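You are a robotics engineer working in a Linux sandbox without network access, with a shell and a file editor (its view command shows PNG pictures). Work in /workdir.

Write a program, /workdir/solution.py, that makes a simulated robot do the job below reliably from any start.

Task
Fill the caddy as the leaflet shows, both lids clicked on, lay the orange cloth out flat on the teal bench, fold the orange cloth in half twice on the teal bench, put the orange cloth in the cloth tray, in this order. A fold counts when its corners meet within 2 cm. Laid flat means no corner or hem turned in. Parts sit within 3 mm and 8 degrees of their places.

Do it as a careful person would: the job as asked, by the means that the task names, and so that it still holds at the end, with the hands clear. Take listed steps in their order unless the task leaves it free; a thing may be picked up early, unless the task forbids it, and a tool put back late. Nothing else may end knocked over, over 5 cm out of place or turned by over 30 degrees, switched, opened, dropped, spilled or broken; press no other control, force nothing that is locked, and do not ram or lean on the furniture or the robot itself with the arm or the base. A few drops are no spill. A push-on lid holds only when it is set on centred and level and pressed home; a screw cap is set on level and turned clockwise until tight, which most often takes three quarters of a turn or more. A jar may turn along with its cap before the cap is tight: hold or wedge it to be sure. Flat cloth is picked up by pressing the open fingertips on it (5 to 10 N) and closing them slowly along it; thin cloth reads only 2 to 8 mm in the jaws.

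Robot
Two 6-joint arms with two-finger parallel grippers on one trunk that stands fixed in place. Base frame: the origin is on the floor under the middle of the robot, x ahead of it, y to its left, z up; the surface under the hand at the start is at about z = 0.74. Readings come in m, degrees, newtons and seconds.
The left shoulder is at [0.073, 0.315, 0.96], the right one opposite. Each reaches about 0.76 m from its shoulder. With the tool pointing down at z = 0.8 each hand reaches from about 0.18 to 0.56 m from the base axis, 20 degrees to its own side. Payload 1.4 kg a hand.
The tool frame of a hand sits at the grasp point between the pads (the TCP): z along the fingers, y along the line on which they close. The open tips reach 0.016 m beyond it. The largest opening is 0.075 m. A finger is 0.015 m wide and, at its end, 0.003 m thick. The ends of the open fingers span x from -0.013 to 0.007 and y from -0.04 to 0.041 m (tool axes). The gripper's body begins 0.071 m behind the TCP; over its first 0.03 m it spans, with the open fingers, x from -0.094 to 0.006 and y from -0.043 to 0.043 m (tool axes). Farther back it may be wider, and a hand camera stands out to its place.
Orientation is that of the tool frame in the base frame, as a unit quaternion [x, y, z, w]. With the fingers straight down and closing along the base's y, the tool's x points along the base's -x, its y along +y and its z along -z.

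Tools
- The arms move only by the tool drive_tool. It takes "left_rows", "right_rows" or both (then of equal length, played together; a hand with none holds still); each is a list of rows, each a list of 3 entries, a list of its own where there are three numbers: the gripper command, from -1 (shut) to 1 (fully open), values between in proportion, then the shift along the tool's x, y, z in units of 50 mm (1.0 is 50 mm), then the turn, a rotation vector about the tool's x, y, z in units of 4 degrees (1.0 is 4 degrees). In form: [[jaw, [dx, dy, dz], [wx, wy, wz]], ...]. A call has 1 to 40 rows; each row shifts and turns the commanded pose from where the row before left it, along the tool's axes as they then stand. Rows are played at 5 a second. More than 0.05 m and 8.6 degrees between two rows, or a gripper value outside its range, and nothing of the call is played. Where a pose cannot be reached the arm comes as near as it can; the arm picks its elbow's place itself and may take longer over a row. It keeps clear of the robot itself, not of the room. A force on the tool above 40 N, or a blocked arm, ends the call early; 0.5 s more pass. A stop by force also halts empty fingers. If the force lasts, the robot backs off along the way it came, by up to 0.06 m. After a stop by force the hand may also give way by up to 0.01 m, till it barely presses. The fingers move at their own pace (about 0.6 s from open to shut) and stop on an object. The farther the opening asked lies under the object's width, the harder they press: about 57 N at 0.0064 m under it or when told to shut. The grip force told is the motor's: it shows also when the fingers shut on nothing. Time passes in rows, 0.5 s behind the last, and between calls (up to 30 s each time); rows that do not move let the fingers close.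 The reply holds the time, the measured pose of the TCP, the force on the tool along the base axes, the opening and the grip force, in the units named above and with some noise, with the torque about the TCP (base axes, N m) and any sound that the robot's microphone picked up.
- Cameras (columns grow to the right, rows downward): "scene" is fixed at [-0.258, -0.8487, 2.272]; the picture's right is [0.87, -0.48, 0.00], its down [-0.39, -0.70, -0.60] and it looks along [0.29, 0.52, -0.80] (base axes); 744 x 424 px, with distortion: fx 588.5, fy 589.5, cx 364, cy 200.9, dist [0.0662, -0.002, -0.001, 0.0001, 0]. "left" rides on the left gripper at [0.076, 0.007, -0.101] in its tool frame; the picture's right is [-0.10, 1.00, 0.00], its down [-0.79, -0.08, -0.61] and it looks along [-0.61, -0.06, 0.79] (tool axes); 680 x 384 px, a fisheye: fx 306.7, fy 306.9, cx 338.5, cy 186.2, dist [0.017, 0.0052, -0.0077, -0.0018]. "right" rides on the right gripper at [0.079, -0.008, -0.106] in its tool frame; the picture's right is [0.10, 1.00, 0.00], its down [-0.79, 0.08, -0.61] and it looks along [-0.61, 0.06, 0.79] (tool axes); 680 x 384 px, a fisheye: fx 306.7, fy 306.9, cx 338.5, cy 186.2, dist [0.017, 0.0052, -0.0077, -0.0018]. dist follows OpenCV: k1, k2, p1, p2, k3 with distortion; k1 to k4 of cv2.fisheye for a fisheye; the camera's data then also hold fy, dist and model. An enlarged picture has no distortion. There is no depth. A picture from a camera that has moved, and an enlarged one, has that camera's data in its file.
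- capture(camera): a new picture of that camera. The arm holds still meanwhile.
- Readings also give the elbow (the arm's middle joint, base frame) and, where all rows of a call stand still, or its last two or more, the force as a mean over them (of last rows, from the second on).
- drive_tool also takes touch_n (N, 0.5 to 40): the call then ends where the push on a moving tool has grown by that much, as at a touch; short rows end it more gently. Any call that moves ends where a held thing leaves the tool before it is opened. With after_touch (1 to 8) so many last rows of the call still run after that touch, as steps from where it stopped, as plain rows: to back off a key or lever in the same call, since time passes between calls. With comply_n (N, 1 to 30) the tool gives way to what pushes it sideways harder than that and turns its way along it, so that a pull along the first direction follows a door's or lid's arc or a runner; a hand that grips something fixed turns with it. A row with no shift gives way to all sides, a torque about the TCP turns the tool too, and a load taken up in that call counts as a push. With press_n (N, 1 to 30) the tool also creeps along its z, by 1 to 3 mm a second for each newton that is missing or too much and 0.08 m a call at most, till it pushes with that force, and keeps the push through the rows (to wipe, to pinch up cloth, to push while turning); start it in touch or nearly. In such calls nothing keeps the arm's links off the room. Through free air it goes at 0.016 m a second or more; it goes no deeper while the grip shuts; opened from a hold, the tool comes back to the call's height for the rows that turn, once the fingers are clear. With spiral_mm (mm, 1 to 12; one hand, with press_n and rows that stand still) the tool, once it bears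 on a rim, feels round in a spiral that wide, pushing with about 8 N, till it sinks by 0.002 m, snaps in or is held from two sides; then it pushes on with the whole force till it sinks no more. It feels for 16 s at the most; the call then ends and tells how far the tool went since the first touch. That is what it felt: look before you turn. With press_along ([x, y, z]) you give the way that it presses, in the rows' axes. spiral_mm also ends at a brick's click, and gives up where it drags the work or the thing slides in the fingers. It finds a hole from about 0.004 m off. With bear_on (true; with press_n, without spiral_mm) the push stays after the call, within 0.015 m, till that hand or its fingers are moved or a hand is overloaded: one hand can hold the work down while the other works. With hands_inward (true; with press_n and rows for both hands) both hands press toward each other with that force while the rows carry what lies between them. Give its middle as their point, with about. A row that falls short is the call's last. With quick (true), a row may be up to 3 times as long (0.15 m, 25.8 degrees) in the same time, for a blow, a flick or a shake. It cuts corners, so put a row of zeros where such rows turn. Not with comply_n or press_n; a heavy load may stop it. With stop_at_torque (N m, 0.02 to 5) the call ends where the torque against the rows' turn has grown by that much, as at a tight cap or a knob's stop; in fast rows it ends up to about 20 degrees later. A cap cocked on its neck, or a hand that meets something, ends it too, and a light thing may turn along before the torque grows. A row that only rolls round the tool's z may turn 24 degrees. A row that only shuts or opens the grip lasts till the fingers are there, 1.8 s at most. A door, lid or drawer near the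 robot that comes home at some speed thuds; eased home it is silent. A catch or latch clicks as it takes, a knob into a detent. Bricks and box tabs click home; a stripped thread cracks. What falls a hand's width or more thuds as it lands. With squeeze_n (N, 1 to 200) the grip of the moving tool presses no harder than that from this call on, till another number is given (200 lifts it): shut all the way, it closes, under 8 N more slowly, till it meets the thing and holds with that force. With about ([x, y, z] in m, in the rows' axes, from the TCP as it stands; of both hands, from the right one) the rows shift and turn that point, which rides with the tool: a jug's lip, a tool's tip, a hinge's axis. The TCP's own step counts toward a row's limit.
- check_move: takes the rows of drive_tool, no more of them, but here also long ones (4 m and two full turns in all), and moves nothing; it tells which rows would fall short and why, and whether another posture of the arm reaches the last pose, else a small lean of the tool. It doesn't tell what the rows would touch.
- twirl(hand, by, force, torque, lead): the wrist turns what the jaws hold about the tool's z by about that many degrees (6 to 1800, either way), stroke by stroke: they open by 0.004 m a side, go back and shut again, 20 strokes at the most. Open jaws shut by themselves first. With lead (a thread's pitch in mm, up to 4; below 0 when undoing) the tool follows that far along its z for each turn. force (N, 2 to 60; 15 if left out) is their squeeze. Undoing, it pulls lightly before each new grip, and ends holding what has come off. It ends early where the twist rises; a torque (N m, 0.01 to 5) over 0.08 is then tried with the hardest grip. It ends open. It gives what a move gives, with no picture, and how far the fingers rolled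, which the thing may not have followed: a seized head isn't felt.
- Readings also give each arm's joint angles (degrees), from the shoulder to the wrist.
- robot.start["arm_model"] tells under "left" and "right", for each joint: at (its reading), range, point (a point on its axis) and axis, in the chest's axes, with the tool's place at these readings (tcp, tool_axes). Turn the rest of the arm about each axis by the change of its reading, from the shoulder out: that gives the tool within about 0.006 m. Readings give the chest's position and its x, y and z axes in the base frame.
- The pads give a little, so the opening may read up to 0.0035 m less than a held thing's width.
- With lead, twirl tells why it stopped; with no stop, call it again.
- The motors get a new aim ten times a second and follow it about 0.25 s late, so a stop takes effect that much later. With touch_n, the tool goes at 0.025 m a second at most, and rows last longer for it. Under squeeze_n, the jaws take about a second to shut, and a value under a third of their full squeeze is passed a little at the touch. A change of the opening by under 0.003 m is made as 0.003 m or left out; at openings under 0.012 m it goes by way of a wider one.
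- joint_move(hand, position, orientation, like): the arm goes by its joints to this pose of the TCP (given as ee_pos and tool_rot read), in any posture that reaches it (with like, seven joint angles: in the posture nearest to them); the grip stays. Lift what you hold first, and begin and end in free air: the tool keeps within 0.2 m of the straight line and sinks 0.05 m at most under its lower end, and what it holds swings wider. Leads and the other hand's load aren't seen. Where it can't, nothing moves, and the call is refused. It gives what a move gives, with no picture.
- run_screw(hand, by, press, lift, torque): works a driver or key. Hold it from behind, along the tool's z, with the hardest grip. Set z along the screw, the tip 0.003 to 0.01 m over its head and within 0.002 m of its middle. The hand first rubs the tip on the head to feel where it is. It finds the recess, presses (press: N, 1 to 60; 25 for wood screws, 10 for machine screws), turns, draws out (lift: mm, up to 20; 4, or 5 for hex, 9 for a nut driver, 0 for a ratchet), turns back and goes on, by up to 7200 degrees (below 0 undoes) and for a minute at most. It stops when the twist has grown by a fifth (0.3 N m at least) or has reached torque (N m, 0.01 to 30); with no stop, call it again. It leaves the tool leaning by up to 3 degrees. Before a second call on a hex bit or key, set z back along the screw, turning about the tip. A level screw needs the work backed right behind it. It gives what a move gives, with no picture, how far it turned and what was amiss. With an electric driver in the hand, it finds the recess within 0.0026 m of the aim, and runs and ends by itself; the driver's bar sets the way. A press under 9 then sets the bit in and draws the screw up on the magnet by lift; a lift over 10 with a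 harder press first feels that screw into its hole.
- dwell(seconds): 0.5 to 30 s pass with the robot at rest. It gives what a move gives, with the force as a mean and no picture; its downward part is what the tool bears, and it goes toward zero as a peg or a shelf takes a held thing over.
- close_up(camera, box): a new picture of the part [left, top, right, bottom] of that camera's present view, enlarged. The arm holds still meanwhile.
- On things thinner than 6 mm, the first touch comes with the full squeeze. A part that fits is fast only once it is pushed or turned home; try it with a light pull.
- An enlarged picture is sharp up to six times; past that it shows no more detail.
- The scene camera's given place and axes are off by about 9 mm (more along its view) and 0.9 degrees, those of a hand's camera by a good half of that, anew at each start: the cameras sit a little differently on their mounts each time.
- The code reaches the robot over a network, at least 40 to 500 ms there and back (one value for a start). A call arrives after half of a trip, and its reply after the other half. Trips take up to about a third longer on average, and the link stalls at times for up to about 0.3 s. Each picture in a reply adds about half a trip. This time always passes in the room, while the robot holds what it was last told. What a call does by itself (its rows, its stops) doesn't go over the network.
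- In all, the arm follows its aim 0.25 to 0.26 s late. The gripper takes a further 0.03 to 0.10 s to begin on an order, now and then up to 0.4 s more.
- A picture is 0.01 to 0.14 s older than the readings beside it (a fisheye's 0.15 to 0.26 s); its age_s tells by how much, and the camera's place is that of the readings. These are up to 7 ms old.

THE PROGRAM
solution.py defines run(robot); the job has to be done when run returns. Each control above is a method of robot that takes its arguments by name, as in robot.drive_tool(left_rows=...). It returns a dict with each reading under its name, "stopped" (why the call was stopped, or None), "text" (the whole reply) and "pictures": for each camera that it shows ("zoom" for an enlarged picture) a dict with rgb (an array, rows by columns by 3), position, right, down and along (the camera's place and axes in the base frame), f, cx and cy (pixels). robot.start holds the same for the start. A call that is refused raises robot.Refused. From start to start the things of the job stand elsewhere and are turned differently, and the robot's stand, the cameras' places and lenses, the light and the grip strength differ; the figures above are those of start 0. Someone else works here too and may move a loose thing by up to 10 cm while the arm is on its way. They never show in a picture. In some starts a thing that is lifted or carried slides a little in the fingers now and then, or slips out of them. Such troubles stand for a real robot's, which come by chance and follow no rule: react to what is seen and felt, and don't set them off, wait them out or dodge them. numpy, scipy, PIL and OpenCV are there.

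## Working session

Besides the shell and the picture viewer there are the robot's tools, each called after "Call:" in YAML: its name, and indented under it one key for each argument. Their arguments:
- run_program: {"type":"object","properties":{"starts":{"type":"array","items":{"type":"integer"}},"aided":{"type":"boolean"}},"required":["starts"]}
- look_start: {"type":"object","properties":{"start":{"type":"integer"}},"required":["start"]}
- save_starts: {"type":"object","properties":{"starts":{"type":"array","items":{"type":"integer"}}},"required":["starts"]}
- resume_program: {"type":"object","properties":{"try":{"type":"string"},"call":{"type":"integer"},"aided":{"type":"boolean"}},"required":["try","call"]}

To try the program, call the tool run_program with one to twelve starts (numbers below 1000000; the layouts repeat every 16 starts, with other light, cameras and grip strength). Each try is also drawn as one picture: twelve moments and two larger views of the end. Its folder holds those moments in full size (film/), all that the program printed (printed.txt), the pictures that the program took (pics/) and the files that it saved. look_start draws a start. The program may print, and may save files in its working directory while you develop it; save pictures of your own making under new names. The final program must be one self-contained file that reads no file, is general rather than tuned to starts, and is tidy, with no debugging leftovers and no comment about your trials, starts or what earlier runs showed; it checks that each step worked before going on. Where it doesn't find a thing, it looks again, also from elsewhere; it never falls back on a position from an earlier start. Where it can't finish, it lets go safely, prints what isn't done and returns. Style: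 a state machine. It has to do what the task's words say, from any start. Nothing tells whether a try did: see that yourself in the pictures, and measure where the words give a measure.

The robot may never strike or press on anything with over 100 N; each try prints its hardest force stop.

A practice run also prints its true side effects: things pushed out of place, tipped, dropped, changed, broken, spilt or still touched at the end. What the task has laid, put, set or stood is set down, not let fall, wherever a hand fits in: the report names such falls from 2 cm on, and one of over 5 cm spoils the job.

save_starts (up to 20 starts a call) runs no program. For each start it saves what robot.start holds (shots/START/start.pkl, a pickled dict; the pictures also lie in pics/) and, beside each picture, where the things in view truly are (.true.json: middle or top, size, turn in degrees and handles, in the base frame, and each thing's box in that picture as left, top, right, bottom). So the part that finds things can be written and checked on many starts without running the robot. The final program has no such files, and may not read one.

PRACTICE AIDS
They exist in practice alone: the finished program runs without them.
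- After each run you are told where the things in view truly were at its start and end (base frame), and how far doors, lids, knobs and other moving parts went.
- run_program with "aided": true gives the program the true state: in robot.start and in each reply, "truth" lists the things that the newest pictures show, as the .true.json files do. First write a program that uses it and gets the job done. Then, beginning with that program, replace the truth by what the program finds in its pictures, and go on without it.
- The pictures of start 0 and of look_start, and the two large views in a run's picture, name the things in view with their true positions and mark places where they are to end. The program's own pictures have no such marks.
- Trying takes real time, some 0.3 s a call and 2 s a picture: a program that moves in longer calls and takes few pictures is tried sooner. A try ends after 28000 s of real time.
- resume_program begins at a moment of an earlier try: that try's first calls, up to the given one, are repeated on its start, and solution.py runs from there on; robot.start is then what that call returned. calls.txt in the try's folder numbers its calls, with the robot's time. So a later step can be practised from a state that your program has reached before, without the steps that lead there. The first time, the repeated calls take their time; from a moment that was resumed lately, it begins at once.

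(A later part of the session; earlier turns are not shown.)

```bash
cd /workdir; ls runs | tail -15; cmp solution.py sol_112.py && echo same; wc -l src/*.py; cat src/p7_cloth.py
```

```text
111_start248
111_start249
111_start255
113_start256
113_start257
113_start258
113_start259
113_start261
113_start263
113_start264
113_start265
113_start267
113_start269
113_start270
113_start271
same
    51 src/dbg.py
   152 src/p0_head.py
   378 src/p1_arm.py
   175 src/p2_picture.py
   217 src/p3_survey.py
   233 src/p4_hands.py
   177 src/p5_parts.py
   283 src/p6_caddy.py
   434 src/p7_cloth.py
   199 src/p8_job.py
    17 src/t1.py
    17 src/t2.py
    20 src/t3.py
    33 src/x0.py
     8 src/x1.py
    11 src/x2.py
   131 src/x3.py
    31 src/x4.py
     6 src/x5.py
    22 src/x6.py
    21 src/x7.py
    42 src/x8.py
    34 src/x9.py
    30 src/xc.py
    67 src/y1.py
   109 src/z0.py
    17 src/z1.py
    19 src/z2.py
    27 src/z3.py
  2961 total


# --------------------------------------------------------------------- cloth

CLOTH = 0.305
UNSAG = 0.6
ZONE = Plan((0.13, -0.65), (0.8, 0.5), 0.002)
LONG_LAY = ((0.347, 0.31), (0.317, 0.28), (0.062, 0.045), (0.027, 0.033), (0.0, 0.025))
SHORT_LAY = ((0.24, 0.175, 40), (0.21, 0.14, 35), (0.15, 0.115, 25), (0.035, 0.025, 8), (0.0, 0.012, 0))
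STOW = ((0.24, 0.03), (0.2, 0.045), (0.1, 0.045), (0.02, 0.025), (0, 0.016))
CORNER_DEPTHS, CORNER_OPENING = (0.031, 0.021, 0.039), 0.056
TAUT = CLOTH - 0.042
PIN_DEPTHS, PIN_HEIGHT, PIN_LEAD = (0.037, 0.045, 0.041, 0.05), 0.008, 0.014
FAN = ((-90, 0.06, 0), (-65, 0.075, 0), (-40, 0.065, 0), (-20, 0.05, 0), (0, 0.04, 0), (20, 0.035, -18), (40, 0.03, -35),
       (62, 0.024, -35))


def farthest(points, way):
    """The end of an outline in a direction."""
    return points[np.argsort(points @ towards(way))[-3:]].mean(0)


def keenness(outline, tip):
    """The sharpest angle that an outline makes near a tip, in degrees."""
    outline, cosines = gaussian_filter1d(outline, 1.5, axis=0, mode="wrap"), [-1]
    for i in np.flatnonzero(norm(outline - tip) < 0.022):
        rays = np.roll(outline, -i, 0) - outline[i]
        first, last = unit(rays[norm(rays) > 0.02][[0, -1]])
        cosines.append(first @ last)
    return np.degrees(np.arccos(max(cosines)))


class Shape:
    """The cloth's outline from above. Its tips and sides count from the near left corner and the near side."""

    def __init__(self, outline):
        self.outline = on_bench(outline)
        self.area = cv2.contourArea(np.float32(outline))
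        quads = on_bench(list(itertools.combinations(cv2.convexHull(np.float32(outline))[:, 0].astype(float), 4)))
        tips = quads[cross(quads[:, 2] - quads[:, 0], quads[:, 3] - quads[:, 1])[:, 2].argmax()]
        self.tips = np.roll(tips, -np.argmin((tips + np.roll(tips, -1, 0))[:, 0]), 0)
        lines = []
        for i, (a, b) in enumerate(zip(self.tips, np.roll(self.tips, -1, 0))):
            length, out = norm(b - a), cross(unit(b - a), UP)
            part, bulge = (self.outline - a) @ (b - a) / length ** 2, (self.outline - a) @ out
            middle = (np.abs(part - 0.5) < 0.33) & (bulge > -0.04)
            if middle.sum() < 5:
                raise Trouble("the cloth's outline is not clear")
            slope, offset = np.polyfit(part[middle], bulge[middle], 1)
            lines.append((a + out * offset, b - a + out * slope))
        self.corners = np.array([a + u * cross(b - a, v)[2] / cross(u, v)[2]
                                 for (a, u), (b, v) in zip(lines, lines[-1:] + lines)])
        self.middles = (self.corners + np.roll(self.corners, -1, 0)) / 2
        self.lengths = norm(self.corners - np.roll(self.corners, -1, 0))
        self.centre = self.corners.mean(0)
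        self.diagonals = unit(self.corners - self.centre)
        self.spans = ((self.outline - self.centre) @ self.diagonals.T).max(0)
        self.tucks = []

    def within(self, tip, depth):
        """A point that far inside a tip."""
        return tip + unit(self.outline[norm(self.outline - tip) < 0.04].mean(0) - tip) * depth

    def unevenness(self):
        """By what share the outline falls short of the whole square."""
        return max(1 - self.spans.min() / self.spans.max(), 1 - self.lengths.min() / self.lengths.max(),
                   1.01 - self.area / CLOTH ** 2)

    def is_near(self):
        return self.centre[0] < 0.455

    def is_narrow(self):
        """Whether the left or the right hem is turned in."""
        return self.lengths[::2].mean() < min(self.lengths[1::2].mean(), CLOTH) - 0.014

    def is_quarter(self, slack):
        """Whether the outline is the square that two good folds leave."""
        return (0.24 - 1.5 * slack < self.area / CLOTH ** 2 < 0.275 + slack
                and 0.142 - slack < self.lengths.min() and self.lengths.max() < 0.163 + slack)


class Cloth:
    """Spreads, folds and stows the cloth."""

    def __init__(self, hands):
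        self.hands = hands
        self.both = self.left, self.right = hands.left, hands.right
        self.last_held, self.misses = None, 0
        self.aside = {arm: np.zeros(3) for arm in self.both}

    @property
    def tray(self):
        return self.hands.survey.pose_of("tray")

    @property
    def site(self):
        """The middle of the free stretch of bench between tray and caddy."""
        return vec(np.clip(self.tray.p[0] + 0.01, 0.39, 0.43), self.tray.p[1] + 0.305, BENCH_Z)

    def _viewpoint(self, arm, target, alone):
        side, other = np.sign(arm.chain.base[1]), self.both[arm is self.left]
        for lean, distance, yaw in itertools.product((5, 10, 15, 20, 25, 30, 40), (0.44, 0.40), (55, 70, 40, 20, 0)):
            goal = self.hands.viewing(arm, target, pointing(-side * yaw, lean), distance, down=24)
            balls = arm.balls(goal)
            room = apart(balls, other.balls(other.pose)) - 0.03 if alone else (balls[:, 1] - target[1]) * side - BALL_RADII
            if arm.comfortable(goal) and np.all(room > 0):
                return goal
        raise Trouble("there is no view of the cloth")

    @staticmethod
    def _outline(plan, pictures, z=BENCH_Z + 0.002, least=0.02, colour="tan"):
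        """The largest patch that some picture shows as cloth and none as bench or tray. Tan takes in the cloth's sheen."""
        cloth, teal, blue = (np.max([plan.view(picture, picture.colour(name), z) for picture in pictures], 0) > 0.5
                             for name in (colour, "teal", "blue"))
        outlines = cv2.findContours(np.uint8(cloth & ~teal & ~blue), cv2.RETR_EXTERNAL, cv2.CHAIN_APPROX_NONE)[0]
        outline = max(outlines, key=cv2.contourArea, default=None)
        if outline is None or cv2.contourArea(outline) * plan.cell ** 2 < least ** 2:
            raise Trouble("the cloth was not found")
        return plan.place(outline[:, 0, ::-1])

    def see(self, target):
        """The cloth's shape, from pictures with the fingers open and shut."""
        hands, arms = self.hands, self.both if target[1] > self.tray.p[1] + 0.1 else [self.right]
        hands.travel({arm: self._viewpoint(arm, target, len(arms) == 1) for arm in arms}, 0.88, jaws=OPEN, rest=1)
        pictures = [hands.look(arm) for arm in arms]
        hands.grip(arms, 0.0)
        return Shape(self._outline(ZONE, pictures + [hands.look(arm) for arm in arms], colour="orange"))

    def find_tucks(self, shape, slack):
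        """Note the corners that are turned in: they fall short of where their hems meet, or are blunt from close above."""
        hands = self.hands
        shape.tucks = list(np.flatnonzero(norm(shape.corners - shape.centre) - shape.spans > 0.0125 + 0.001 * slack))
        for pair in (0, 1), (3, 2):
            if shape.tucks:
                break
            tips = dict(zip(self.both, shape.tips[list(pair)]))
            goals = {arm: hands.facing(arm, tip, 0.5 * hands.bearing(arm, tip), 0.26) for arm, tip in tips.items()}
            hands.travel({arm: goal for arm, goal in goals.items() if goal is not None}, 0.88, rest=1)
            for i, (arm, tip) in zip(pair, tips.items()):
                if goals[arm] is not None:
                    outline = self._outline(Plan(tip[:2] - 0.045, tip[:2] + 0.045, 0.0006), [hands.look(arm)], least=0.01)
                    if keenness(on_bench(outline), tip) > 121 + 5 * slack:
                        shape.tucks.append(i)

    def approach(self, spots, opening):
        """Bring the fingertips close over their (point, yaw); gives the stances in which they will touch."""
        hands = self.hands
        stances = hands.stances({arm: Stance(point + UP * 0.001, yaw) for arm, (point, yaw) in spots.items()}, opening, 0.03)
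        overs = hands.stances({arm: stance._replace(tip=tipped(*stance).p - tipped(*stance).R[:, 2] * 0.05)
                               for arm, stance in stances.items()}, opening)
        hands.travel({arm: tipped(*stance) for arm, stance in overs.items()}, 0.86, jaws=opening, rest=1)
        return stances

    def touch_down(self, stances, force):
        hands, goals = self.hands, {arm: tipped(*stance) for arm, stance in stances.items()}
        hovers = {arm: shifted(goal, UP * 0.012) for arm, goal in goals.items()}
        hands.straight(hovers, 0.012, rest=1)
        hands.settle(hovers, 0.0015, 2)
        hands.straight(goals, 0.004)
        hands.push({arm: -force * UP for arm in stances})

    def pinch(self, stances, force=6):
        """Press the open fingertips on the cloth and close them along it."""
        self.touch_down(stances, force)
        self.shut(stances, int(max(arm.jaw for arm in stances) / 0.005) + 1, force)

    def shut(self, arms, rows, force):
        """Close the fingers to the end, although the cloth may shift in them and stop the call."""
        hands = self.hands
        for _ in range(5):
            if hands.grip(arms, 0.0, rows) and hands.grip(arms, 0.0, 2):
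                break
            loose, rows = [arm for arm in arms if arm.name in (hands.reply["stopped"] or "")], 4
            if loose:
                hands.push({arm: -force * UP for arm in loose})
        self.check_hold(arms)

    @staticmethod
    def check_hold(arms):
        if any(not 0.0008 < arm.width < 0.02 for arm in arms):
            raise Trouble("the cloth is not in the fingers")

    def rise(self, arms, height=0.07):
        self.hands.sweep({arm: [arm.stance._replace(tip=arm.stance.tip + UP * height)] for arm in arms})

    def release(self, arms, opening=0.04):
        self.hands.grip(arms, opening, 4)
        self.rise(arms)

    def line(self):
        """The middle, the heading and the length of the line from the right fingertips to the left."""
        left, right = (arm.stance.tip for arm in self.both)
        return (left + right) / 2, heading(left - right), norm(left - right)

    def swing(self, stops, length, step=0.015):
        """Carry the line between the hands through stops: (its middle, its heading, the two hands' yaws, their roll)."""
        self.hands.sweep({arm: [Stance(middle + towards(way) * length * side, yaws[i], 0, roll) for middle, way, yaws, roll in stops]
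                          for i, (arm, side) in enumerate(zip(self.both, (0.5, -0.5)))}, step, rest=1)
        self.check_hold(self.both)

    def hoist(self, top, way, yaws, roll, length):
        """Lift the cloth off the bench, then turn it in the air."""
        middle, first, _ = self.line()
        held, spin = np.array([arm.stance.yaw for arm in self.both]), np.degrees(wrapped(np.radians(way - first)))
        aloft = vec((middle + top)[:2] / 2, top[2] - 0.25 * (top[2] - BENCH_Z))
        self.swing([(middle + UP * 0.05, first, held, 0.2 * roll), (aloft, first, held, 0.7 * roll)]
                   + [(top, first + spin * part, held + (yaws - held) * part, roll) for part in (1 / 3, 2 / 3, 1)], length, 0.02)

    def _hem_holds(self, shape):
        """Ways to hold a side by its ends. Best is a long one with whole corners, not held last, that needs little turning."""
        options = []
        for side, away in itertools.product(range(4), (False, True)):
            ends, mirror = shape.tips[[(side + away) % 4, (side + 1 - away) % 4]], -1 if away else 1
            spin = np.degrees(wrapped(np.radians(90 - heading(ends[0] - ends[1]))))
            spots = {arm: (shape.within(end, CORNER_DEPTHS[self.misses % 3]), yaw * mirror - spin / 2)
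                     for arm, end, yaw in zip(self.both, ends, (-45, 45))}
            if abs(spin) < 100:
                length = min(norm(ends[0] - ends[1]), CLOTH - 0.005)
                cost = (0.0002 if shape.is_narrow() else 0.0006) * abs(spin) - length + 0.12 * (side == self.last_held)
                cost += 0.13 * (side in shape.tucks or (side + 1) % 4 in shape.tucks)
                options.append((cost + 0.005 * (side == 1) + 0.002 * away, side, spots, spin, away))
        return sorted(options, key=lambda option: option[0])

    def spread(self, shape):
        """Take up one side by its ends, stretch it, and lay the cloth down by drawing it over the bench."""
        for _, side, spots, spin, away in self._hem_holds(shape):
            with suppress(Trouble):
                stances = self.approach(spots, CORNER_OPENING)
                break
        else:
            raise Trouble("there is no way to take up the cloth")
        self.last_held, self.misses = side, self.misses + 1
        self.pinch(stances)
        self.last_held, self.misses, mirror = (2, 0, -1) if away else (0, 0, 1)
        yaws = np.clip([arm.stance.yaw + spin for arm in self.both], -100, 100)
        top, easy, length = self.site + UP * 0.32, np.array([-30.0, 30.0]) * mirror, self.line()[2]
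        self.hoist(top, 90, easy, 0, length)
        while length < TAUT and length - self.line()[2] < 0.01:
            length = min(length + 0.024, TAUT)
            self.swing([(top, 90, easy, 0)], length, 0.02)
        middle = vec(0.475, self.site[1:]) if away else self.site
        self.swing([(middle + vec((back - 0.137) * mirror, 0, height), 90, easy if height > 0.1 else yaws, 0)
                    for back, height in LONG_LAY], self.line()[2])
        self.release(self.both)
        return middle

    def drag(self, shape, away):
        """Press on the far or the near corners and pull them along and apart: what is turned under behind unrolls."""
        hands, leading, trailing = self.hands, *([[3, 2], [0, 1]][::1 if away else -1])
        spots = [shape.within(tip, 0.022) for tip in shape.tips[leading]]
        spots[1] += (spots[0] - spots[1]) * np.interp(self.tray.p[1] + 0.135, [spots[1][1], spots[0][1]], [0, 1])
        veer = 2 * (shape.spans[trailing] - 0.5 * shape.spans[leading]) @ [1, -1]
        middle = vec(0.63 if away else 0.285, self.site[1] + (np.clip(veer, -0.015, 0) if away else np.clip(veer, 0, 0.04)), BENCH_Z)
        half = min(norm(spots[0] - spots[1]) + 0.04, CLOTH - 0.022) / 2
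        stances = self.approach({arm: (spot, hands.bearing(arm, spot)) for arm, spot in zip(self.both, spots)}, 0.0)
        self.touch_down(stances, 3)
        hands.sweep({arm: [stances[arm]._replace(tip=middle + vec(0, side, 0.001), lean=0)]
                     for arm, side in zip(self.both, (half, -half))}, 0.012, press=3, rest=1)
        self.rise(self.both, 0.05)
        return middle + vec(-0.135 if away else 0.135, 0, 0)

    def shake_out(self, shape):
        """Hang a packet from its top corner with one hand, and lay it down on the bench."""
        hands, spot = self.hands, shape.within(farthest(shape.outline, 45), 0.05)
        arm, other = self.both if spot[1] > max(self.tray.p[1] + 0.15, -0.03) else self.both[::-1]
        hands.park(other)
        self.pinch(self.approach({arm: (spot, hands.bearing(arm, spot))}, 0.04))
        held = arm.stance
        hands.sweep({arm: [held._replace(tip=held.tip + UP * 0.15), Stance(self.site + vec(0.1, 0, 0.34), held.yaw)]}, 0.02, rest=1)
        self.put_down()

    def check_flaps(self, arm, outward, slack):
        """Make sure that a pinch has taken no more than a pleat from the middle of the hem, and has left both corners out."""
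        picture, tip, flaps = self.hands.look(arm), on_bench(arm.stance.tip), []
        for side in (-90, 90):
            way = towards(outward + side)
            near = tip + way * 0.138 + towards(outward) * 0.014
            outline = on_bench(self._outline(Plan(near[:2] - 0.06, near[:2] + 0.06, 0.001), [picture])) - tip
            if arm.width > 0.0045 or farthest(outline, outward + side / 2) @ way < 0.124 - slack:
                raise Trouble("the cloth has bunched at the fingers")
            flaps.append((outline[np.abs(outline @ towards(outward) + 0.025) < 0.012] @ way).max())
        if abs(flaps[1] - flaps[0]) > 0.015 + slack:
            self.aside[arm] += way * np.clip(0.35 * (flaps[1] - flaps[0]), -0.008, 0.008)
            raise Trouble("the fingers hold the hem off its middle")

    def fold_once(self, shape, slack):
        """Hang the cloth from the ends of its middle line and lay it down double. The right hand keeps its hold."""
        ends = shape.middles[[3, 1]] - unit(shape.middles[2] - shape.middles[0]) * 0.001
        ends += unit(ends[::-1] - ends) * 0.012 + [self.aside[arm] for arm in self.both]
        self.left.strictness = self.right.strictness = 4
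        stances = self.approach({arm: (end, heading(ends[1] - ends[0])) for arm, end in zip(self.both, ends)}, 0.05)
        self.pinch({arm: stance._replace(roll=-UNSAG) for arm, stance in stances.items()})
        self.left.strictness = self.right.strictness = 1
        for arm, outward in zip(self.both, (ends[0] - ends[1], ends[1] - ends[0])):
            self.check_flaps(arm, heading(outward), slack)
        yaws, length = np.array([-90, -90]), self.line()[2] + 0.003
        crease = vec(0.335, self.site[1:])
        stops = [(crease + vec(back, 0, height), 90, yaws, roll) for back, height, roll in SHORT_LAY]
        self.hoist(*stops[0], length)
        self.swing(stops[1:], length, 0.012)
        middle, _, length = self.line()
        self.release([self.left])
        return on_bench(middle), length / 2

    def lead(self, held):
        """Move the held end of the crease exactly to a place just over the lower half."""
        hands, right = self.hands, self.right
        goal = tipped(*hands.stances({right: Stance(held, 82, 0, FAN[-1][2])}, 0.0)[right])
        hands.straight({right: goal}, 0.008, rest=1)
        hands.settle({right: goal}, 0.0015, 3, vec(0, 0, TIP))
        self.check_hold([right])

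    def _overhead(self, target):
        """A pose of the left hand that looks steeply down on a point and leaves the right one room to go on."""
        left, right = self.both
        others = right.balls(stacked([right.pose, tipped(*right.stance._replace(tip=right.stance.tip + [-0.06, 0.03, 0], yaw=82))]))
        for slant, distance, yaw, roll in itertools.product((0, 6, 12, 20, 30), (0.36, 0.42), (-90, -60, -115), (25, 10, 40)):
            goal = self.hands.viewing(left, target, pointing(yaw, slant - 20, roll), distance, 20, -roll)
            if left.comfortable(goal) and apart(left.balls(goal), others).min() > 0.03:
                return goal
        raise Trouble("there is no view of the cloth's corners")

    def fold_twice(self, pivot, radius):
        """Turn the right half over like a fan, until its free corner comes to lie on that of the left half."""
        hands, left, right, near = self.hands, self.left, self.right, pivot + vec(0.138, CLOTH / 2, 0)
        plan = Plan(near[:2] - [0.07, 0.13], near[:2] + [0.11, 0.06], 0.001)
        hands.park(left)
        right.strictness = 3
        hands.sweep({right: [Stance(pivot + towards(way) * np.sqrt((radius - 0.005) ** 2 - height ** 2) + UP * height, way, 0, roll)
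                             for way, height, roll in FAN]}, 0.01, rest=1)
        self.check_hold([right])
        hands.travel({left: self._overhead(near + vec(0.015, -0.025, 0))}, jaws=OPEN, rest=1)
        outline = on_bench(self._outline(plan, [hands.look(left)], BENCH_Z + 0.006))
        under = farthest(outline[norm(outline - near) < 0.035], 45)
        if norm(under - near) > 0.025:
            raise Trouble("the first fold is askew")
        self.lead(pivot + towards(78) * radius + UP * FAN[-1][1])
        for short in (0.011, 0.0):
            outline = on_bench(self._outline(plan, [hands.look(left)], BENCH_Z + 0.007))
            beyond = outline[outline[:, 0] > under[0] + 0.004]
            if not len(beyond):
                break
            miss = under + vec(short, 0.003 - 0.8 * short, 0) - farthest(beyond, 40)
            if norm(miss) > 0.04 + 3 * short:
                raise Trouble("the upper half of the cloth has not turned over cleanly")
            held = on_bench(right.stance.tip) + vec(miss[0], miss[1] + 0.8 * miss[0], FAN[-1][1])
            self.lead(vec(held[0], pivot[1] + np.clip(held[1] - pivot[1], radius - 0.02, radius + 0.016), held[2]))
        right.strictness = 1
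        return (pivot + under) / 2

    def leave_packet(self):
        self.release([self.right])
        self.hands.park(self.left)
        self.hands.park(self.right)

    def draw_top(self, packet):
        """The top layer lags behind the others. Slide it on with a fingertip until its corner shows beyond them."""
        hands, arm, corner, out = self.hands, self.left, packet.corners[3], unit(packet.corners[3] - packet.corners[2])
        window = Plan(corner[:2] - 0.028, corner[:2] + [0.015, 0.04], 0.0005)
        hands.park(self.right)
        self.touch_down(self.approach({arm: (corner - out * 0.05 + cross(UP, out) * 0.028 + UP * 0.008, -36)}, 0.0), 2)
        start, hems = arm.stance.tip, []
        for stroke in range(15):
            outline = self._outline(window, [hands.look(arm)], BENCH_Z + 0.008, 0.005)
            hems.append(farthest(on_bench(outline), heading(out)) @ out)
            if hems[-1] > min([hems[0] + 0.003, *hems[1:2]]) + 0.006 or (arm.stance.tip - start) @ out > 0.036:
                break
            if not hands.go_on(arm, out * (0.004 if stroke else 0.012), 0.003):
                break
        self.rise([arm], 0.05)

    def find_tray(self):
        """Look at the tray again, in case it has been moved."""
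        hands = self.hands
        goal = hands.fixture_view(self.right, self.tray.p, *VIEWS[0])
        if goal is not None:
            hands.travel({self.right: goal}, 0.9, jaws=OPEN, rest=1)
            hands.survey.loosen("tray", 0.2)
            hands.look(self.right, fixtures=["tray"], search=True)

    def take_packet(self, packet, attempt):
        """Pin the packet with one finger while the other, tilted down on the bench, pushes the last crease up to it."""
        hands, right = self.hands, self.right
        hands.park(self.left)
        self.find_tray()
        side = int(np.argmin(packet.middles[:, 1]))
        out = heading(cross(packet.corners[(side + 1) % 4] - packet.corners[side], UP)) % 360
        depth = PIN_DEPTHS[attempt % len(PIN_DEPTHS)]
        spot, openings = packet.middles[side] - towards(out) * depth, np.linspace(depth + 0.016, 0, 12)
        right.strictness = 4
        stance = self.approach({right: (spot + towards(out) * openings[0] / 2, out - 270)}, openings[0])[right]
        right.strictness = 1
        steps = np.minimum(PIN_HEIGHT, 0.3 * openings)
        rolls = np.degrees(np.arcsin(PIN_HEIGHT / np.maximum(openings, PIN_HEIGHT / 0.3)))
        leads = np.minimum(np.arange(12) / 2, 1) * PIN_LEAD
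        first, *rest = (stance._replace(tip=spot + towards(out) * (opening / 2 - lead) + UP * (step / 2 + 0.001), roll=roll)
                        for opening, step, roll, lead in zip(openings, steps, rolls, leads))
        self.touch_down({right: first}, 4)
        hands.follow({right: [right.joints_for(tipped(*stance)) for stance in rest]}, openings[1:], press=4)
        self.shut([right], 2, 4)
        if right.width < (0.0058, 0.0037, 0.0037, 0.0)[min(attempt, 3)]:
            raise Trouble("not all layers are in the fingers")

    def stow(self):
        """Draw the held packet over the rim into the tray."""
        right, way = self.right, 270 + np.degrees(wrapped(4 * turn_of(self.tray.R)[2]) / 4)
        held, end = right.stance, self.tray.p + towards(way) * 0.062
        stops = [Stance(end - towards(way) * back + UP * height, way - 270, 0, 10) for back, height in STOW
                 if back <= max((end - held.tip) @ towards(way), 0)]
        self.hands.sweep({right: [held._replace(tip=held.tip + UP * 0.015)] + stops}, 0.012, rest=1)
        self.check_hold([right])
        self.release([right], 0.03)

    def in_tray(self, packet):
        return np.abs(to_local(self.tray, packet.outline)[:, :2]).max() < FIXTURES["tray"].half[0] - 0.004

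    def put_down(self):
        """Lay what the hands still hold on the bench, and let go."""
        hands = self.hands
        self.left.strictness = self.right.strictness = 1
        holders = [arm for arm in self.both if arm.laden and arm.stance.tip[2] > BENCH_Z + 0.05]
        with suppress(Trouble):
            if len(holders) == 1:
                hands.park(self.both[holders[0] is self.left])
            if holders:
                middle = np.mean([arm.stance.tip for arm in holders], 0)
                hands.sweep({arm: [Stance(self.site + vec(back - 0.11, arm.stance.tip[1] - middle[1], height), arm.stance.yaw)
                                   for back, height in LONG_LAY if height < middle[2] - BENCH_Z] for arm in holders})
        for arm in self.both:
            hands.regain(arm)
        hands.grip(self.both, 0.04, 4)
        for arm in sorted(self.both, key=lambda arm: -arm.pose.p[2]):
            with suppress(Trouble):
                hands.park(arm)
```

```bash
cd /workdir; cat src/p8_job.py; for s in 258 263 259; do echo == $s; cat runs/113_start$s/printed.txt | tail -30; ls runs/113_start$s/pics | tail -12; done
```

```text
# --------------------------------------------------------- the state machine

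STEPS = ("fill the caddy", "lay the cloth out flat", "fold the cloth twice", "put the cloth in the tray")
MOST_VISITS = {"calibrate": 3, "find_part": 5, "insert_part": 18, "inspect_cloth": 90, "spread_cloth": 25,
               "drag_cloth": 50, "inspect_packet": 30, "recover_cloth": 25}
SETBACKS = (Trouble, ValueError, IndexError, cv2.error)
SEARCH = ((0, 0), (0.12, 0), (0, 0.15), (0, -0.25))


class Job:
    """Each state does one thing, checks it and returns the state that follows. A setback leads to a recovery state."""

    def __init__(self, robot):
        self.hands = Hands(robot)
        self.caddy, self.cloth = Caddy(self.hands), Cloth(self.hands)
        self.steps_done, self.visits = 0, Counter()
        self.part, self.attempts = None, 0
        self.middle = self.shape = self.crease = None
        self.drags = self.tucked = self.misses = 0
        self.folded = self.drawn = self.gripped = False

    def run(self, state):
        while state is not None:
            name = state.__name__
            self.visits[name, self.part] += 1
            if self.visits[name, self.part] > MOST_VISITS.get(name, 12):
                print(f"Giving up: {name} has been tried too often.")
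                state = self.finish
            try:
                state = state()
            except SETBACKS as setback:
                print(f"{name}: {setback}")
                state = self.recover_cloth if self.steps_done else self.recover_part if self.part else self.calibrate

    def calibrate(self):
        self.hands.calibrate()
        return self.choose_part

    def choose_part(self):
        self.part = next((name for name in PARTS if name not in self.caddy.seated), None)
        self.attempts = 0
        if self.part is None:
            self.hands.maps.pop("cloth", None)
            self.steps_done, self.middle = 1, self.cloth.site
            return self.find_tray
        return self.take_part if self.part in self.caddy.parts.poses else self.find_part

    def find_part(self):
        self.caddy.survey()
        if self.part in self.caddy.parts.poses:
            return self.take_part
        if PARTS[self.part].on == "caddy" and self.caddy.sits(self.part):
            self.caddy.seated.append(self.part)
            return self.choose_part
        raise Trouble(f"the {self.part} was not found")

    def take_part(self):
        self.caddy.take(self.part)
        return self.carry_part

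    def carry_part(self):
        self.caddy.carry(self.part)
        return self.set_part_down if self.caddy.spot else self.insert_part

    def set_part_down(self):
        self.caddy.set_down(self.part)
        return self.take_part

    def insert_part(self):
        if self.caddy.insert(self.part, self.attempts):
            return self.release_part
        self.attempts += 1
        if self.attempts < 6:
            return self.insert_part
        self.attempts = 0
        self.caddy.divert(self.part)
        return self.carry_part

    def release_part(self):
        """Let go of a part that was felt to go home. Should it not show there, see whether it has come out again."""
        caddy, part = self.caddy, self.part
        caddy.let_go(part, caddy.seat(part).pose)
        if not caddy.sits(part):
            caddy.survey()
            if part in caddy.parts.poses:
                return self.take_part
            print(f"The {part} was felt to go home, but could not be made out in its place.")
        caddy.seated.append(part)
        caddy.parts.note(part, caddy.seat(part).pose)
        return self.choose_part

    def recover_part(self):
        self.caddy.withdraw(self.part)
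        return self.carry_part if self.caddy.holds(self.part) else self.find_part

    def find_tray(self):
        self.cloth.find_tray()
        return self.inspect_cloth

    def find_cloth(self):
        """Look where the cloth was left; after each look in vain, somewhere else."""
        self.misses += 1
        self.shape = self.cloth.see(self.middle + vec(SEARCH[(self.misses - 1) % len(SEARCH)], 0))
        self.middle, self.misses = self.cloth.site, 0
        return self.shape

    def inspect_cloth(self):
        """Decide by the cloth's outline whether it is flat, wants smoothing, or has to be taken up and spread."""
        self.steps_done, self.folded = 1, False
        shape, tray = self.find_cloth(), self.cloth.tray.p
        uneven, near = shape.unevenness(), shape.is_near()
        if shape.centre[1] < tray[1] + 0.1:
            return self.shake_out
        placed = near and shape.middles[1, 1] > tray[1] + 0.135
        if near and self.drags and shape.area > 0.93 * CLOTH ** 2:
            self.cloth.find_tucks(shape, self.tucked)
            if placed and not shape.tucks and uneven < min(0.045 + 0.0015 * self.visits["inspect_cloth", None], 0.07):
                self.steps_done = 2
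                return self.fold_once
        stuck = shape.is_narrow() or near and (self.drags >= 4 or self.drags >= 2 and uneven > 0.1)
        return self.spread_cloth if stuck or shape.area < 0.68 * CLOTH ** 2 else self.drag_cloth

    def spread_cloth(self):
        self.tucked += bool(self.shape.tucks)
        self.middle, self.drags = self.cloth.spread(self.shape), 0
        return self.inspect_cloth

    def shake_out(self):
        self.cloth.shake_out(self.shape)
        self.folded, self.middle = False, self.cloth.site
        return self.inspect_cloth

    def drag_cloth(self):
        self.drags += 1
        self.middle = self.cloth.drag(self.shape, self.shape.is_near())
        return self.inspect_cloth

    def fold_once(self):
        self.drags = 0
        self.crease = self.cloth.fold_once(self.shape, 0.003 * (self.visits["fold_once", None] - 1))
        return self.fold_again

    def fold_again(self):
        self.middle = self.cloth.fold_twice(*self.crease)
        self.folded, self.drawn, self.gripped = True, False, False
        self.cloth.leave_packet()
        return self.inspect_packet

    def inspect_packet(self):
        """A packet that is out of square is opened and folded anew. Its crease is bunched once it has been gripped."""
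        shape = self.find_cloth()
        self.middle, stowed = shape.centre, self.cloth.in_tray(shape)
        slack = 0.006 + 0.003 * self.visits["fold_again", None] + (0.015 if self.gripped else 0.012 * (not self.drawn))
        if not shape.is_quarter(slack):
            print("The cloth's corners do not meet.")
            self.steps_done = 1
            return self.shake_out
        self.steps_done = 4 if stowed else 3
        return self.finish if stowed else self.take_packet if self.drawn else self.draw_top

    def draw_top(self):
        self.drawn = True
        self.cloth.draw_top(self.shape)
        return self.inspect_packet

    def take_packet(self):
        self.gripped, self.drawn = True, False
        self.cloth.take_packet(self.shape, self.visits["take_packet", None] - 1)
        return self.stow_packet

    def stow_packet(self):
        self.middle = self.cloth.tray.p
        self.cloth.stow()
        return self.inspect_packet

    def recover_cloth(self):
        self.cloth.put_down()
        return self.inspect_packet if self.folded else self.inspect_cloth

    def finish(self):
        """Set down whatever is still held, take the hands clear and tell what is left undone."""
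        with suppress(*SETBACKS):
            if self.part and self.caddy.holds(self.part):
                self.caddy.divert(self.part)
                self.caddy.carry(self.part)
                self.caddy.set_down(self.part)
            elif 0 < self.steps_done < len(STEPS):
                self.cloth.put_down()
        with suppress(*SETBACKS):
            self.hands.park(self.hands.left, self.hands.right)
        undone = STEPS[self.steps_done:]
        print("Not done: " + "; ".join(undone) + "." if undone else "The job is done.")


def run(robot):
    job = Job(robot)
    job.run(job.calibrate)
== 258
take_packet: not all layers are in the fingers
take_packet: not all layers are in the fingers
The cloth's corners do not meet.
spread_cloth: the cloth is not in the fingers
The job is done.
836_right.json
836_right.png
838_left.json
838_left.png
839_right.json
839_right.png
842_right.json
842_right.png
860_right.json
860_right.png
862_right.json
862_right.png
== 263
take_part: the steel lid is not where it was
spread_cloth: a move was stopped: stopped in row 1 (left hand): the arm was blocked (arm near the other arm); the commanded pose is now the measured one
take_packet: not all layers are in the fingers
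take_packet: not all layers are in the fingers
The job is done.
800_left.json
800_left.png
802_left.json
802_left.png
804_left.json
804_left.png
806_left.json
806_left.png
809_right.json
809_right.png
811_right.json
811_right.png
== 259
take_part: the steel lid is not where it was
take_packet: not all layers are in the fingers
The job is done.
521_right.json
521_right.png
523_left.json
523_left.png
524_right.json
524_right.png
527_right.json
527_right.png
544_right.json
544_right.png
546_right.json
546_right.png
```

```bash
cd /workdir; for s in 258 263 259; do echo == $s; tail -150 runs/113_start$s/calls.txt | cut -c1-110 | grep -n -i -E "capture|close" | awk '{printf "%s ", $0} END{print ""}' | cut -c1-1800; done; head -3 runs/113_start258/calls.txt; tail -5 runs/113_start258/calls.txt
```

```text
== 258
4:653 1457.1 s capture 5:654 1457.3 s capture 7:656 1458.7 s capture 8:657 1458.9 s capture 20:669 1484.8 s capture 21:670 1485.0 s capture 23:672 1486.5 s capture 24:673 1486.6 s capture 35:684 1506.2 s capture 36:685 1506.4 s capture 38:687 1508.0 s capture 39:688 1508.4 s capture 41:690 1511.3 s capture 42:691 1511.6 s capture 45:694 1515.7 s capture 46:695 1515.9 s capture 56:705 1540.6 s capture 57:706 1540.8 s capture 67:716 1588.2 s capture 72:721 1596.5 s capture 77:726 1601.1 s capture 88:737 1628.2 s capture 89:738 1628.3 s capture 91:740 1629.8 s capture 92:741 1630.0 s capture 101:750 1645.7 s capture 103:752 1647.8 s capture 105:754 1649.0 s capture 107:756 1650.2 s capture 109:758 1651.4 s capture 111:760 1652.7 s capture 113:762 1653.9 s capture 115:764 1655.2 s capture 117:766 1656.5 s capture 119:768 1657.7 s capture 123:772 1666.3 s capture 124:773 1666.5 s capture 126:775 1668.3 s capture 127:776 1668.5 s capture 130:779 1676.0 s capture 147:796 1712.1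 s capture 149:798 1713.7 s capture 
== 263
3:600 1374.5 s capture 19:616 1408.9 s capture 20:617 1409.3 s capture 22:619 1411.2 s capture 23:620 1411.6 s capture 32:629 1428.2 s capture 34:631 1430.7 s capture 36:633 1432.2 s capture 38:635 1433.9 s capture 40:637 1435.4 s capture 42:639 1436.9 s capture 44:641 1438.5 s capture 48:645 1447.0 s capture 49:646 1447.4 s capture 51:648 1449.1 s capture 52:649 1449.5 s capture 55:652 1456.6 s capture 71:668 1490.4 s capture 72:669 1490.7 s capture 74:671 1492.4 s capture 75:672 1492.8 s capture 84:681 1509.7 s capture 86:683 1512.0 s capture 88:685 1513.5 s capture 90:687 1515.1 s capture 92:689 1516.7 s capture 94:691 1518.3 s capture 98:695 1527.2 s capture 99:696 1527.7 s capture 101:698 1529.5 s capture 102:699 1529.9 s capture 105:702 1538.4 s capture 122:719 1578.5 s capture 124:721 1580.2 s capture 133:730 1598.8 s capture 135:732 1601.2 s capture 137:734 1602.8 s capture 139:736 1604.3 s capture 141:738 1605.8 s capture 143:740 1607.4 s capture 146:743 1613.9 s capture 148:745 1615.7 s capture 
== 259
1:346 737.0 s capture 2:347 737.1 s capture 12:357 757.4 s capture 13:358 757.5 s capture 23:368 802.9 s capture 26:371 806.3 s capture 31:376 811.2 s capture 42:387 837.6 s capture 43:388 837.7 s capture 45:390 839.0 s capture 46:391 839.0 s capture 55:400 853.4 s capture 57:402 855.3 s capture 59:404 856.3 s capture 61:406 857.4 s capture 63:408 858.5 s capture 65:410 859.5 s capture 67:412 860.7 s capture 71:416 867.9 s capture 72:417 868.0 s capture 74:419 869.2 s capture 75:420 869.3 s capture 78:423 875.8 s capture 94:439 907.4 s capture 95:440 907.4 s capture 97:442 908.7 s capture 98:443 908.8 s capture 107:452 923.1 s capture 109:454 925.0 s capture 111:456 926.0 s capture 113:458 927.1 s capture 115:460 928.2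 s capture 117:462 929.2 s capture 119:464 930.3 s capture 123:468 937.8 s capture 124:469 937.9 s capture 126:471 939.1 s capture 127:472 939.2 s capture 130:475 945.4 s capture 147:492 981.2 s capture 149:494 982.5 s capture 
1 2.7 s drive_tool
2 2.8 s capture
3 3.8 s capture
795 1712.0 s drive_tool
796 1712.1 s capture
797 1713.6 s drive_tool
798 1713.7 s capture
799 1716.2 s drive_tool
```

View /workdir/runs/113_start265/film.png

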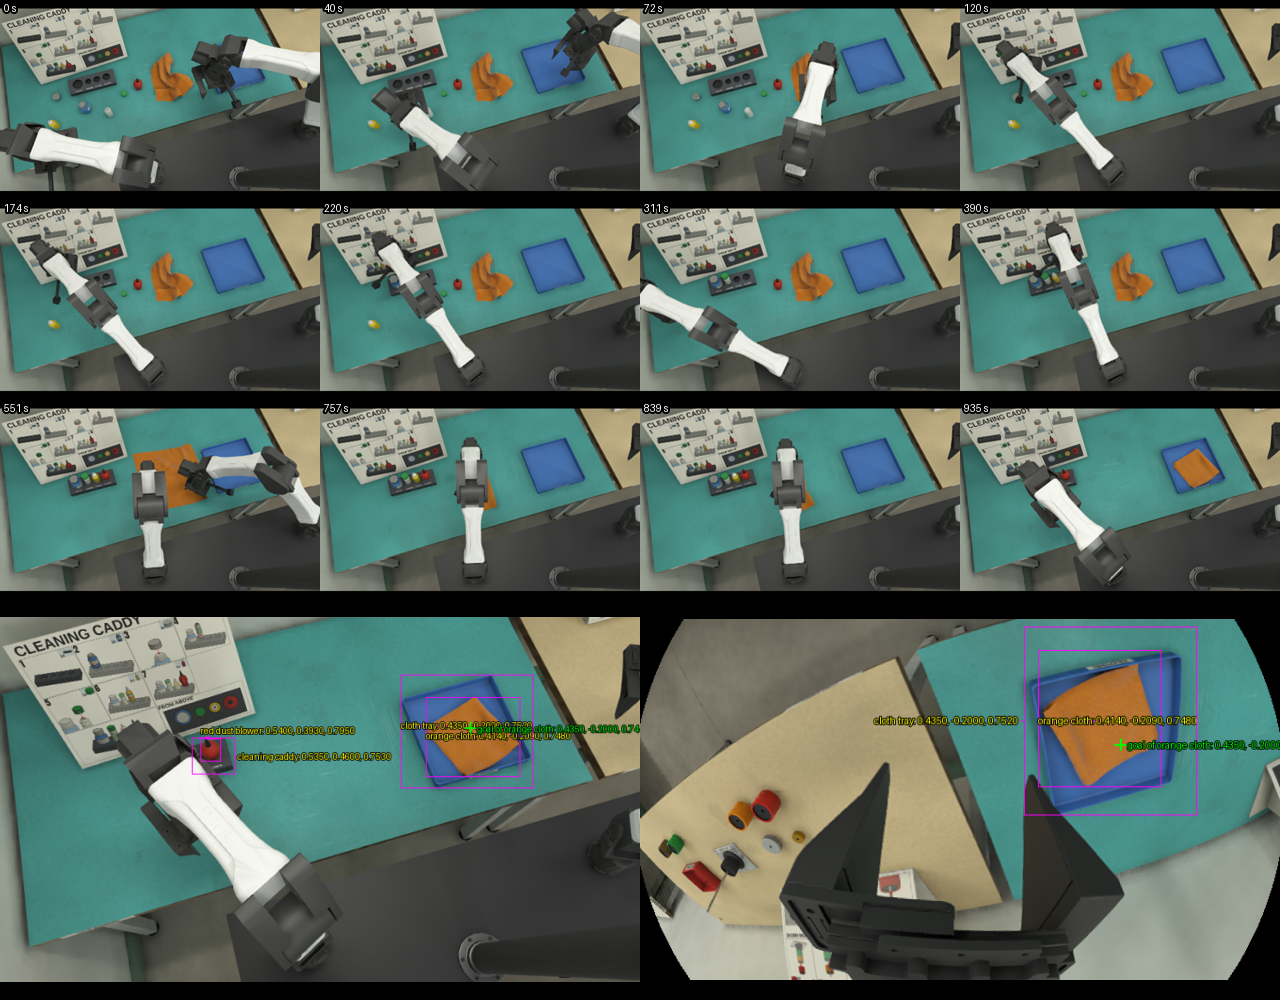

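```bash
cd /workdir; sed -n 1,175p src/p2_picture.py | grep -n -E "class |def " ; cat runs/113_start258/pics/860_right.json | head -c 700; echo; for s in 256 257 258 259 261 263 264 265 267 269 270 271; do echo -n "$s: "; ls runs/113_start$s/pics | grep png | tail -48 | sed 's/.png//; s/_left/L/; s/_right/R/' | tr '\n' ' '; echo; done
```

```text
11:class Picture:
14:    def __init__(self, data):
31:    def _bend(self, square):
36:    def project(self, points):
43:    def colour(self, name):
55:    def mix(self, *weights):
60:    def read(image, pixels, outside=0.0):
68:    def shape(self, points):
77:    def hide(self, points):
80:    def edges(self, image, outline, reach, floor):
106:def joined(outlines):
110:def placed(pose, outline):
114:def segment(a, b, inward, spacing, spare=0.002):
120:def circle(centre, radius, count=32):
126:def block(low, high, count=2):
131:def finger_points(opening, margin=0.0):
140:def hand_points(opening):
148:def robust_step(misses, slopes, offset, information, scale, noise):
158:class Plan:
161:    def __init__(self, low, high, cell):
165:    def pixels(self, picture, z):
168:    def view(self, picture, image, z):
171:    def index(self, points):
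174:    def place(self, index):
{"position": [0.2251, -0.4239, 1.1241], "right": [-0.4148, 0.9095, -0.0276], "down": [0.6354, 0.3112, 0.7066], "along": [0.6513, 0.2756, -0.707], "f": 306.7, "cx": 338.5, "cy": 186.2, "fy": 306.9, "dist": [0.017, 0.0052, -0.0077, -0.0018], "model": "fisheye", "age_s": 0.197}
256: 354R 356L 357R 359L 360R 363L 364R 375L 376R 387L 392L 397L 407L 408R 410L 411R 420L 422L 424L 426L 428L 430L 432L 434L 439L 440R 442L 443R 446R 463L 464R 466L 467R 476L 478L 480L 482L 484L 486L 488L 490L 494L 495R 497L 498R 502R 519R 521R 
257: 348L 349R 351L 352R 370L 371R 373L 374R 395L 396R 398L 399R 412L 413R 415L 416R 429L 430R 432L 433R 435L 436R 439L 440R 450L 451R 462L 467L 469L 480L 481R 483L 484R 492L 494L 496L 498L 500L 502L 504L 506L 511L 512R 514L 515R 518R 534R 536R 
258: 670L 671R 691L 692R 694L 695R 714L 715R 717L 718R 730L 731R 733L 734R 745L 746R 748L 749R 751L 752R 755L 756R 767L 768R 778L 783L 788L 800L 801R 803L 804R 813L 815L 817L 819L 821L 823L 825L 827L 829L 831L 835L 836R 838L 839R 842R 860R 862R 
259: 369R 383L 384R 386L 387R 389L 390R 393L 394R 405L 406R 417L 420L 425L 436L 437R 439L 440R 450L 452L 454L 456L 458L 460L 462L 466L 467R 469L 470R 473R 490L 491R 493L 494R 503L 505L 507L 509L 511L 513L 515L 520L 521R 523L 524R 527R 544R 546R 
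261: 522R 524L 525R 528L 529R 532L 533R 543L 544R 551L 552R 554L 555R 569L 570R 572L 573R 585L 586R 588L 589R 591L 592R 596L 597R 607L 608R 619L 624L 629L 640L 641R 643L 644R 651L 653L 656L 658L 660L 662L 664L 668L 669R 671L 672R 675R 692R 694R 
263: 650L 652L 656L 657R 659L 660R 663R 679L 680R 682L 683R 693L 695L 697L 699L 701L 703L 705L 709L 710R 712L 713R 716R 732L 733R 735L 736R 746L 748L 750L 752L 754L 756L 760L 761R 763L 764R 767R 785R 787R 796L 798L 800L 802L 804L 806L 809R 811R 
264: 332R 334L 335R 347L 348R 350L 351R 354L 355R 358L 359R 371L 372R 375L 376R 388L 389R 391L 392R 394L 395R 398L 399R 410L 411R 422L 427L 432L 442L 443R 445L 446R 455L 457L 459L 462L 464L 466L 468L 470L 472L 476L 477R 479L 480R 483R 500R 502R 
265: 359R 362L 363R 374L 375R 387L 392L 397L 410L 411R 413L 414R 421L 424L 426L 428L 430L 432L 436L 437R 439L 440R 443R 460L 461R 463L 464R 472L 474L 476L 478L 480L 482L 485L 489L 490R 492L 493R 496R 513R 515R 524L 526L 528L 530L 532L 535R 537R 
267: 400L 401R 403L 404R 407L 408R 419L 420R 427L 428R 430L 431R 444L 445R 447L 448R 461L 462R 464L 465R 467L 468R 471L 472R 487L 488R 499L 504L 507L 518L 519R 521L 522R 532L 534L 536L 538L 540L 542L 544L 546L 550L 551R 553L 554R 557R 574R 576R 
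269: 531L 532R 534L 535R 538L 539R 549L 550R 561L 566L 571L 583L 584R 586L 587R 596L 598L 600L 602L 604L 606L 608L 610L 612L 614L 619L 620R 622L 623R 626R 642L 643R 645L 646R 656L 658L 660L 662L 664L 666L 668L 672L 673R 675L 676R 679R 697R 699R 
270: 260R 262L 263R 265L 266R 289L 290R 292L 293R 312L 313R 315L 316R 338L 339R 341L 342R 354L 355R 357L 358R 360L 361R 364L 365R 376L 377R 388L 393L 398L 410L 411R 413L 414R 423L 425L 427L 429L 431L 433L 435L 439L 440R 443L 444R 447R 465R 467R 
271: 831R 833L 834R 844L 845R 847L 848R 850L 851R 854L 855R 873L 874R 876L 877R 889L 890R 892L 893R 906L 907R 909L 910R 912L 913R 916L 917R 927L 928R 938L 944L 949L 960L 961R 963L 964R 973L 975L 977L 979L 981L 983L 985L 989L 990R 992L 993R 996R 
```

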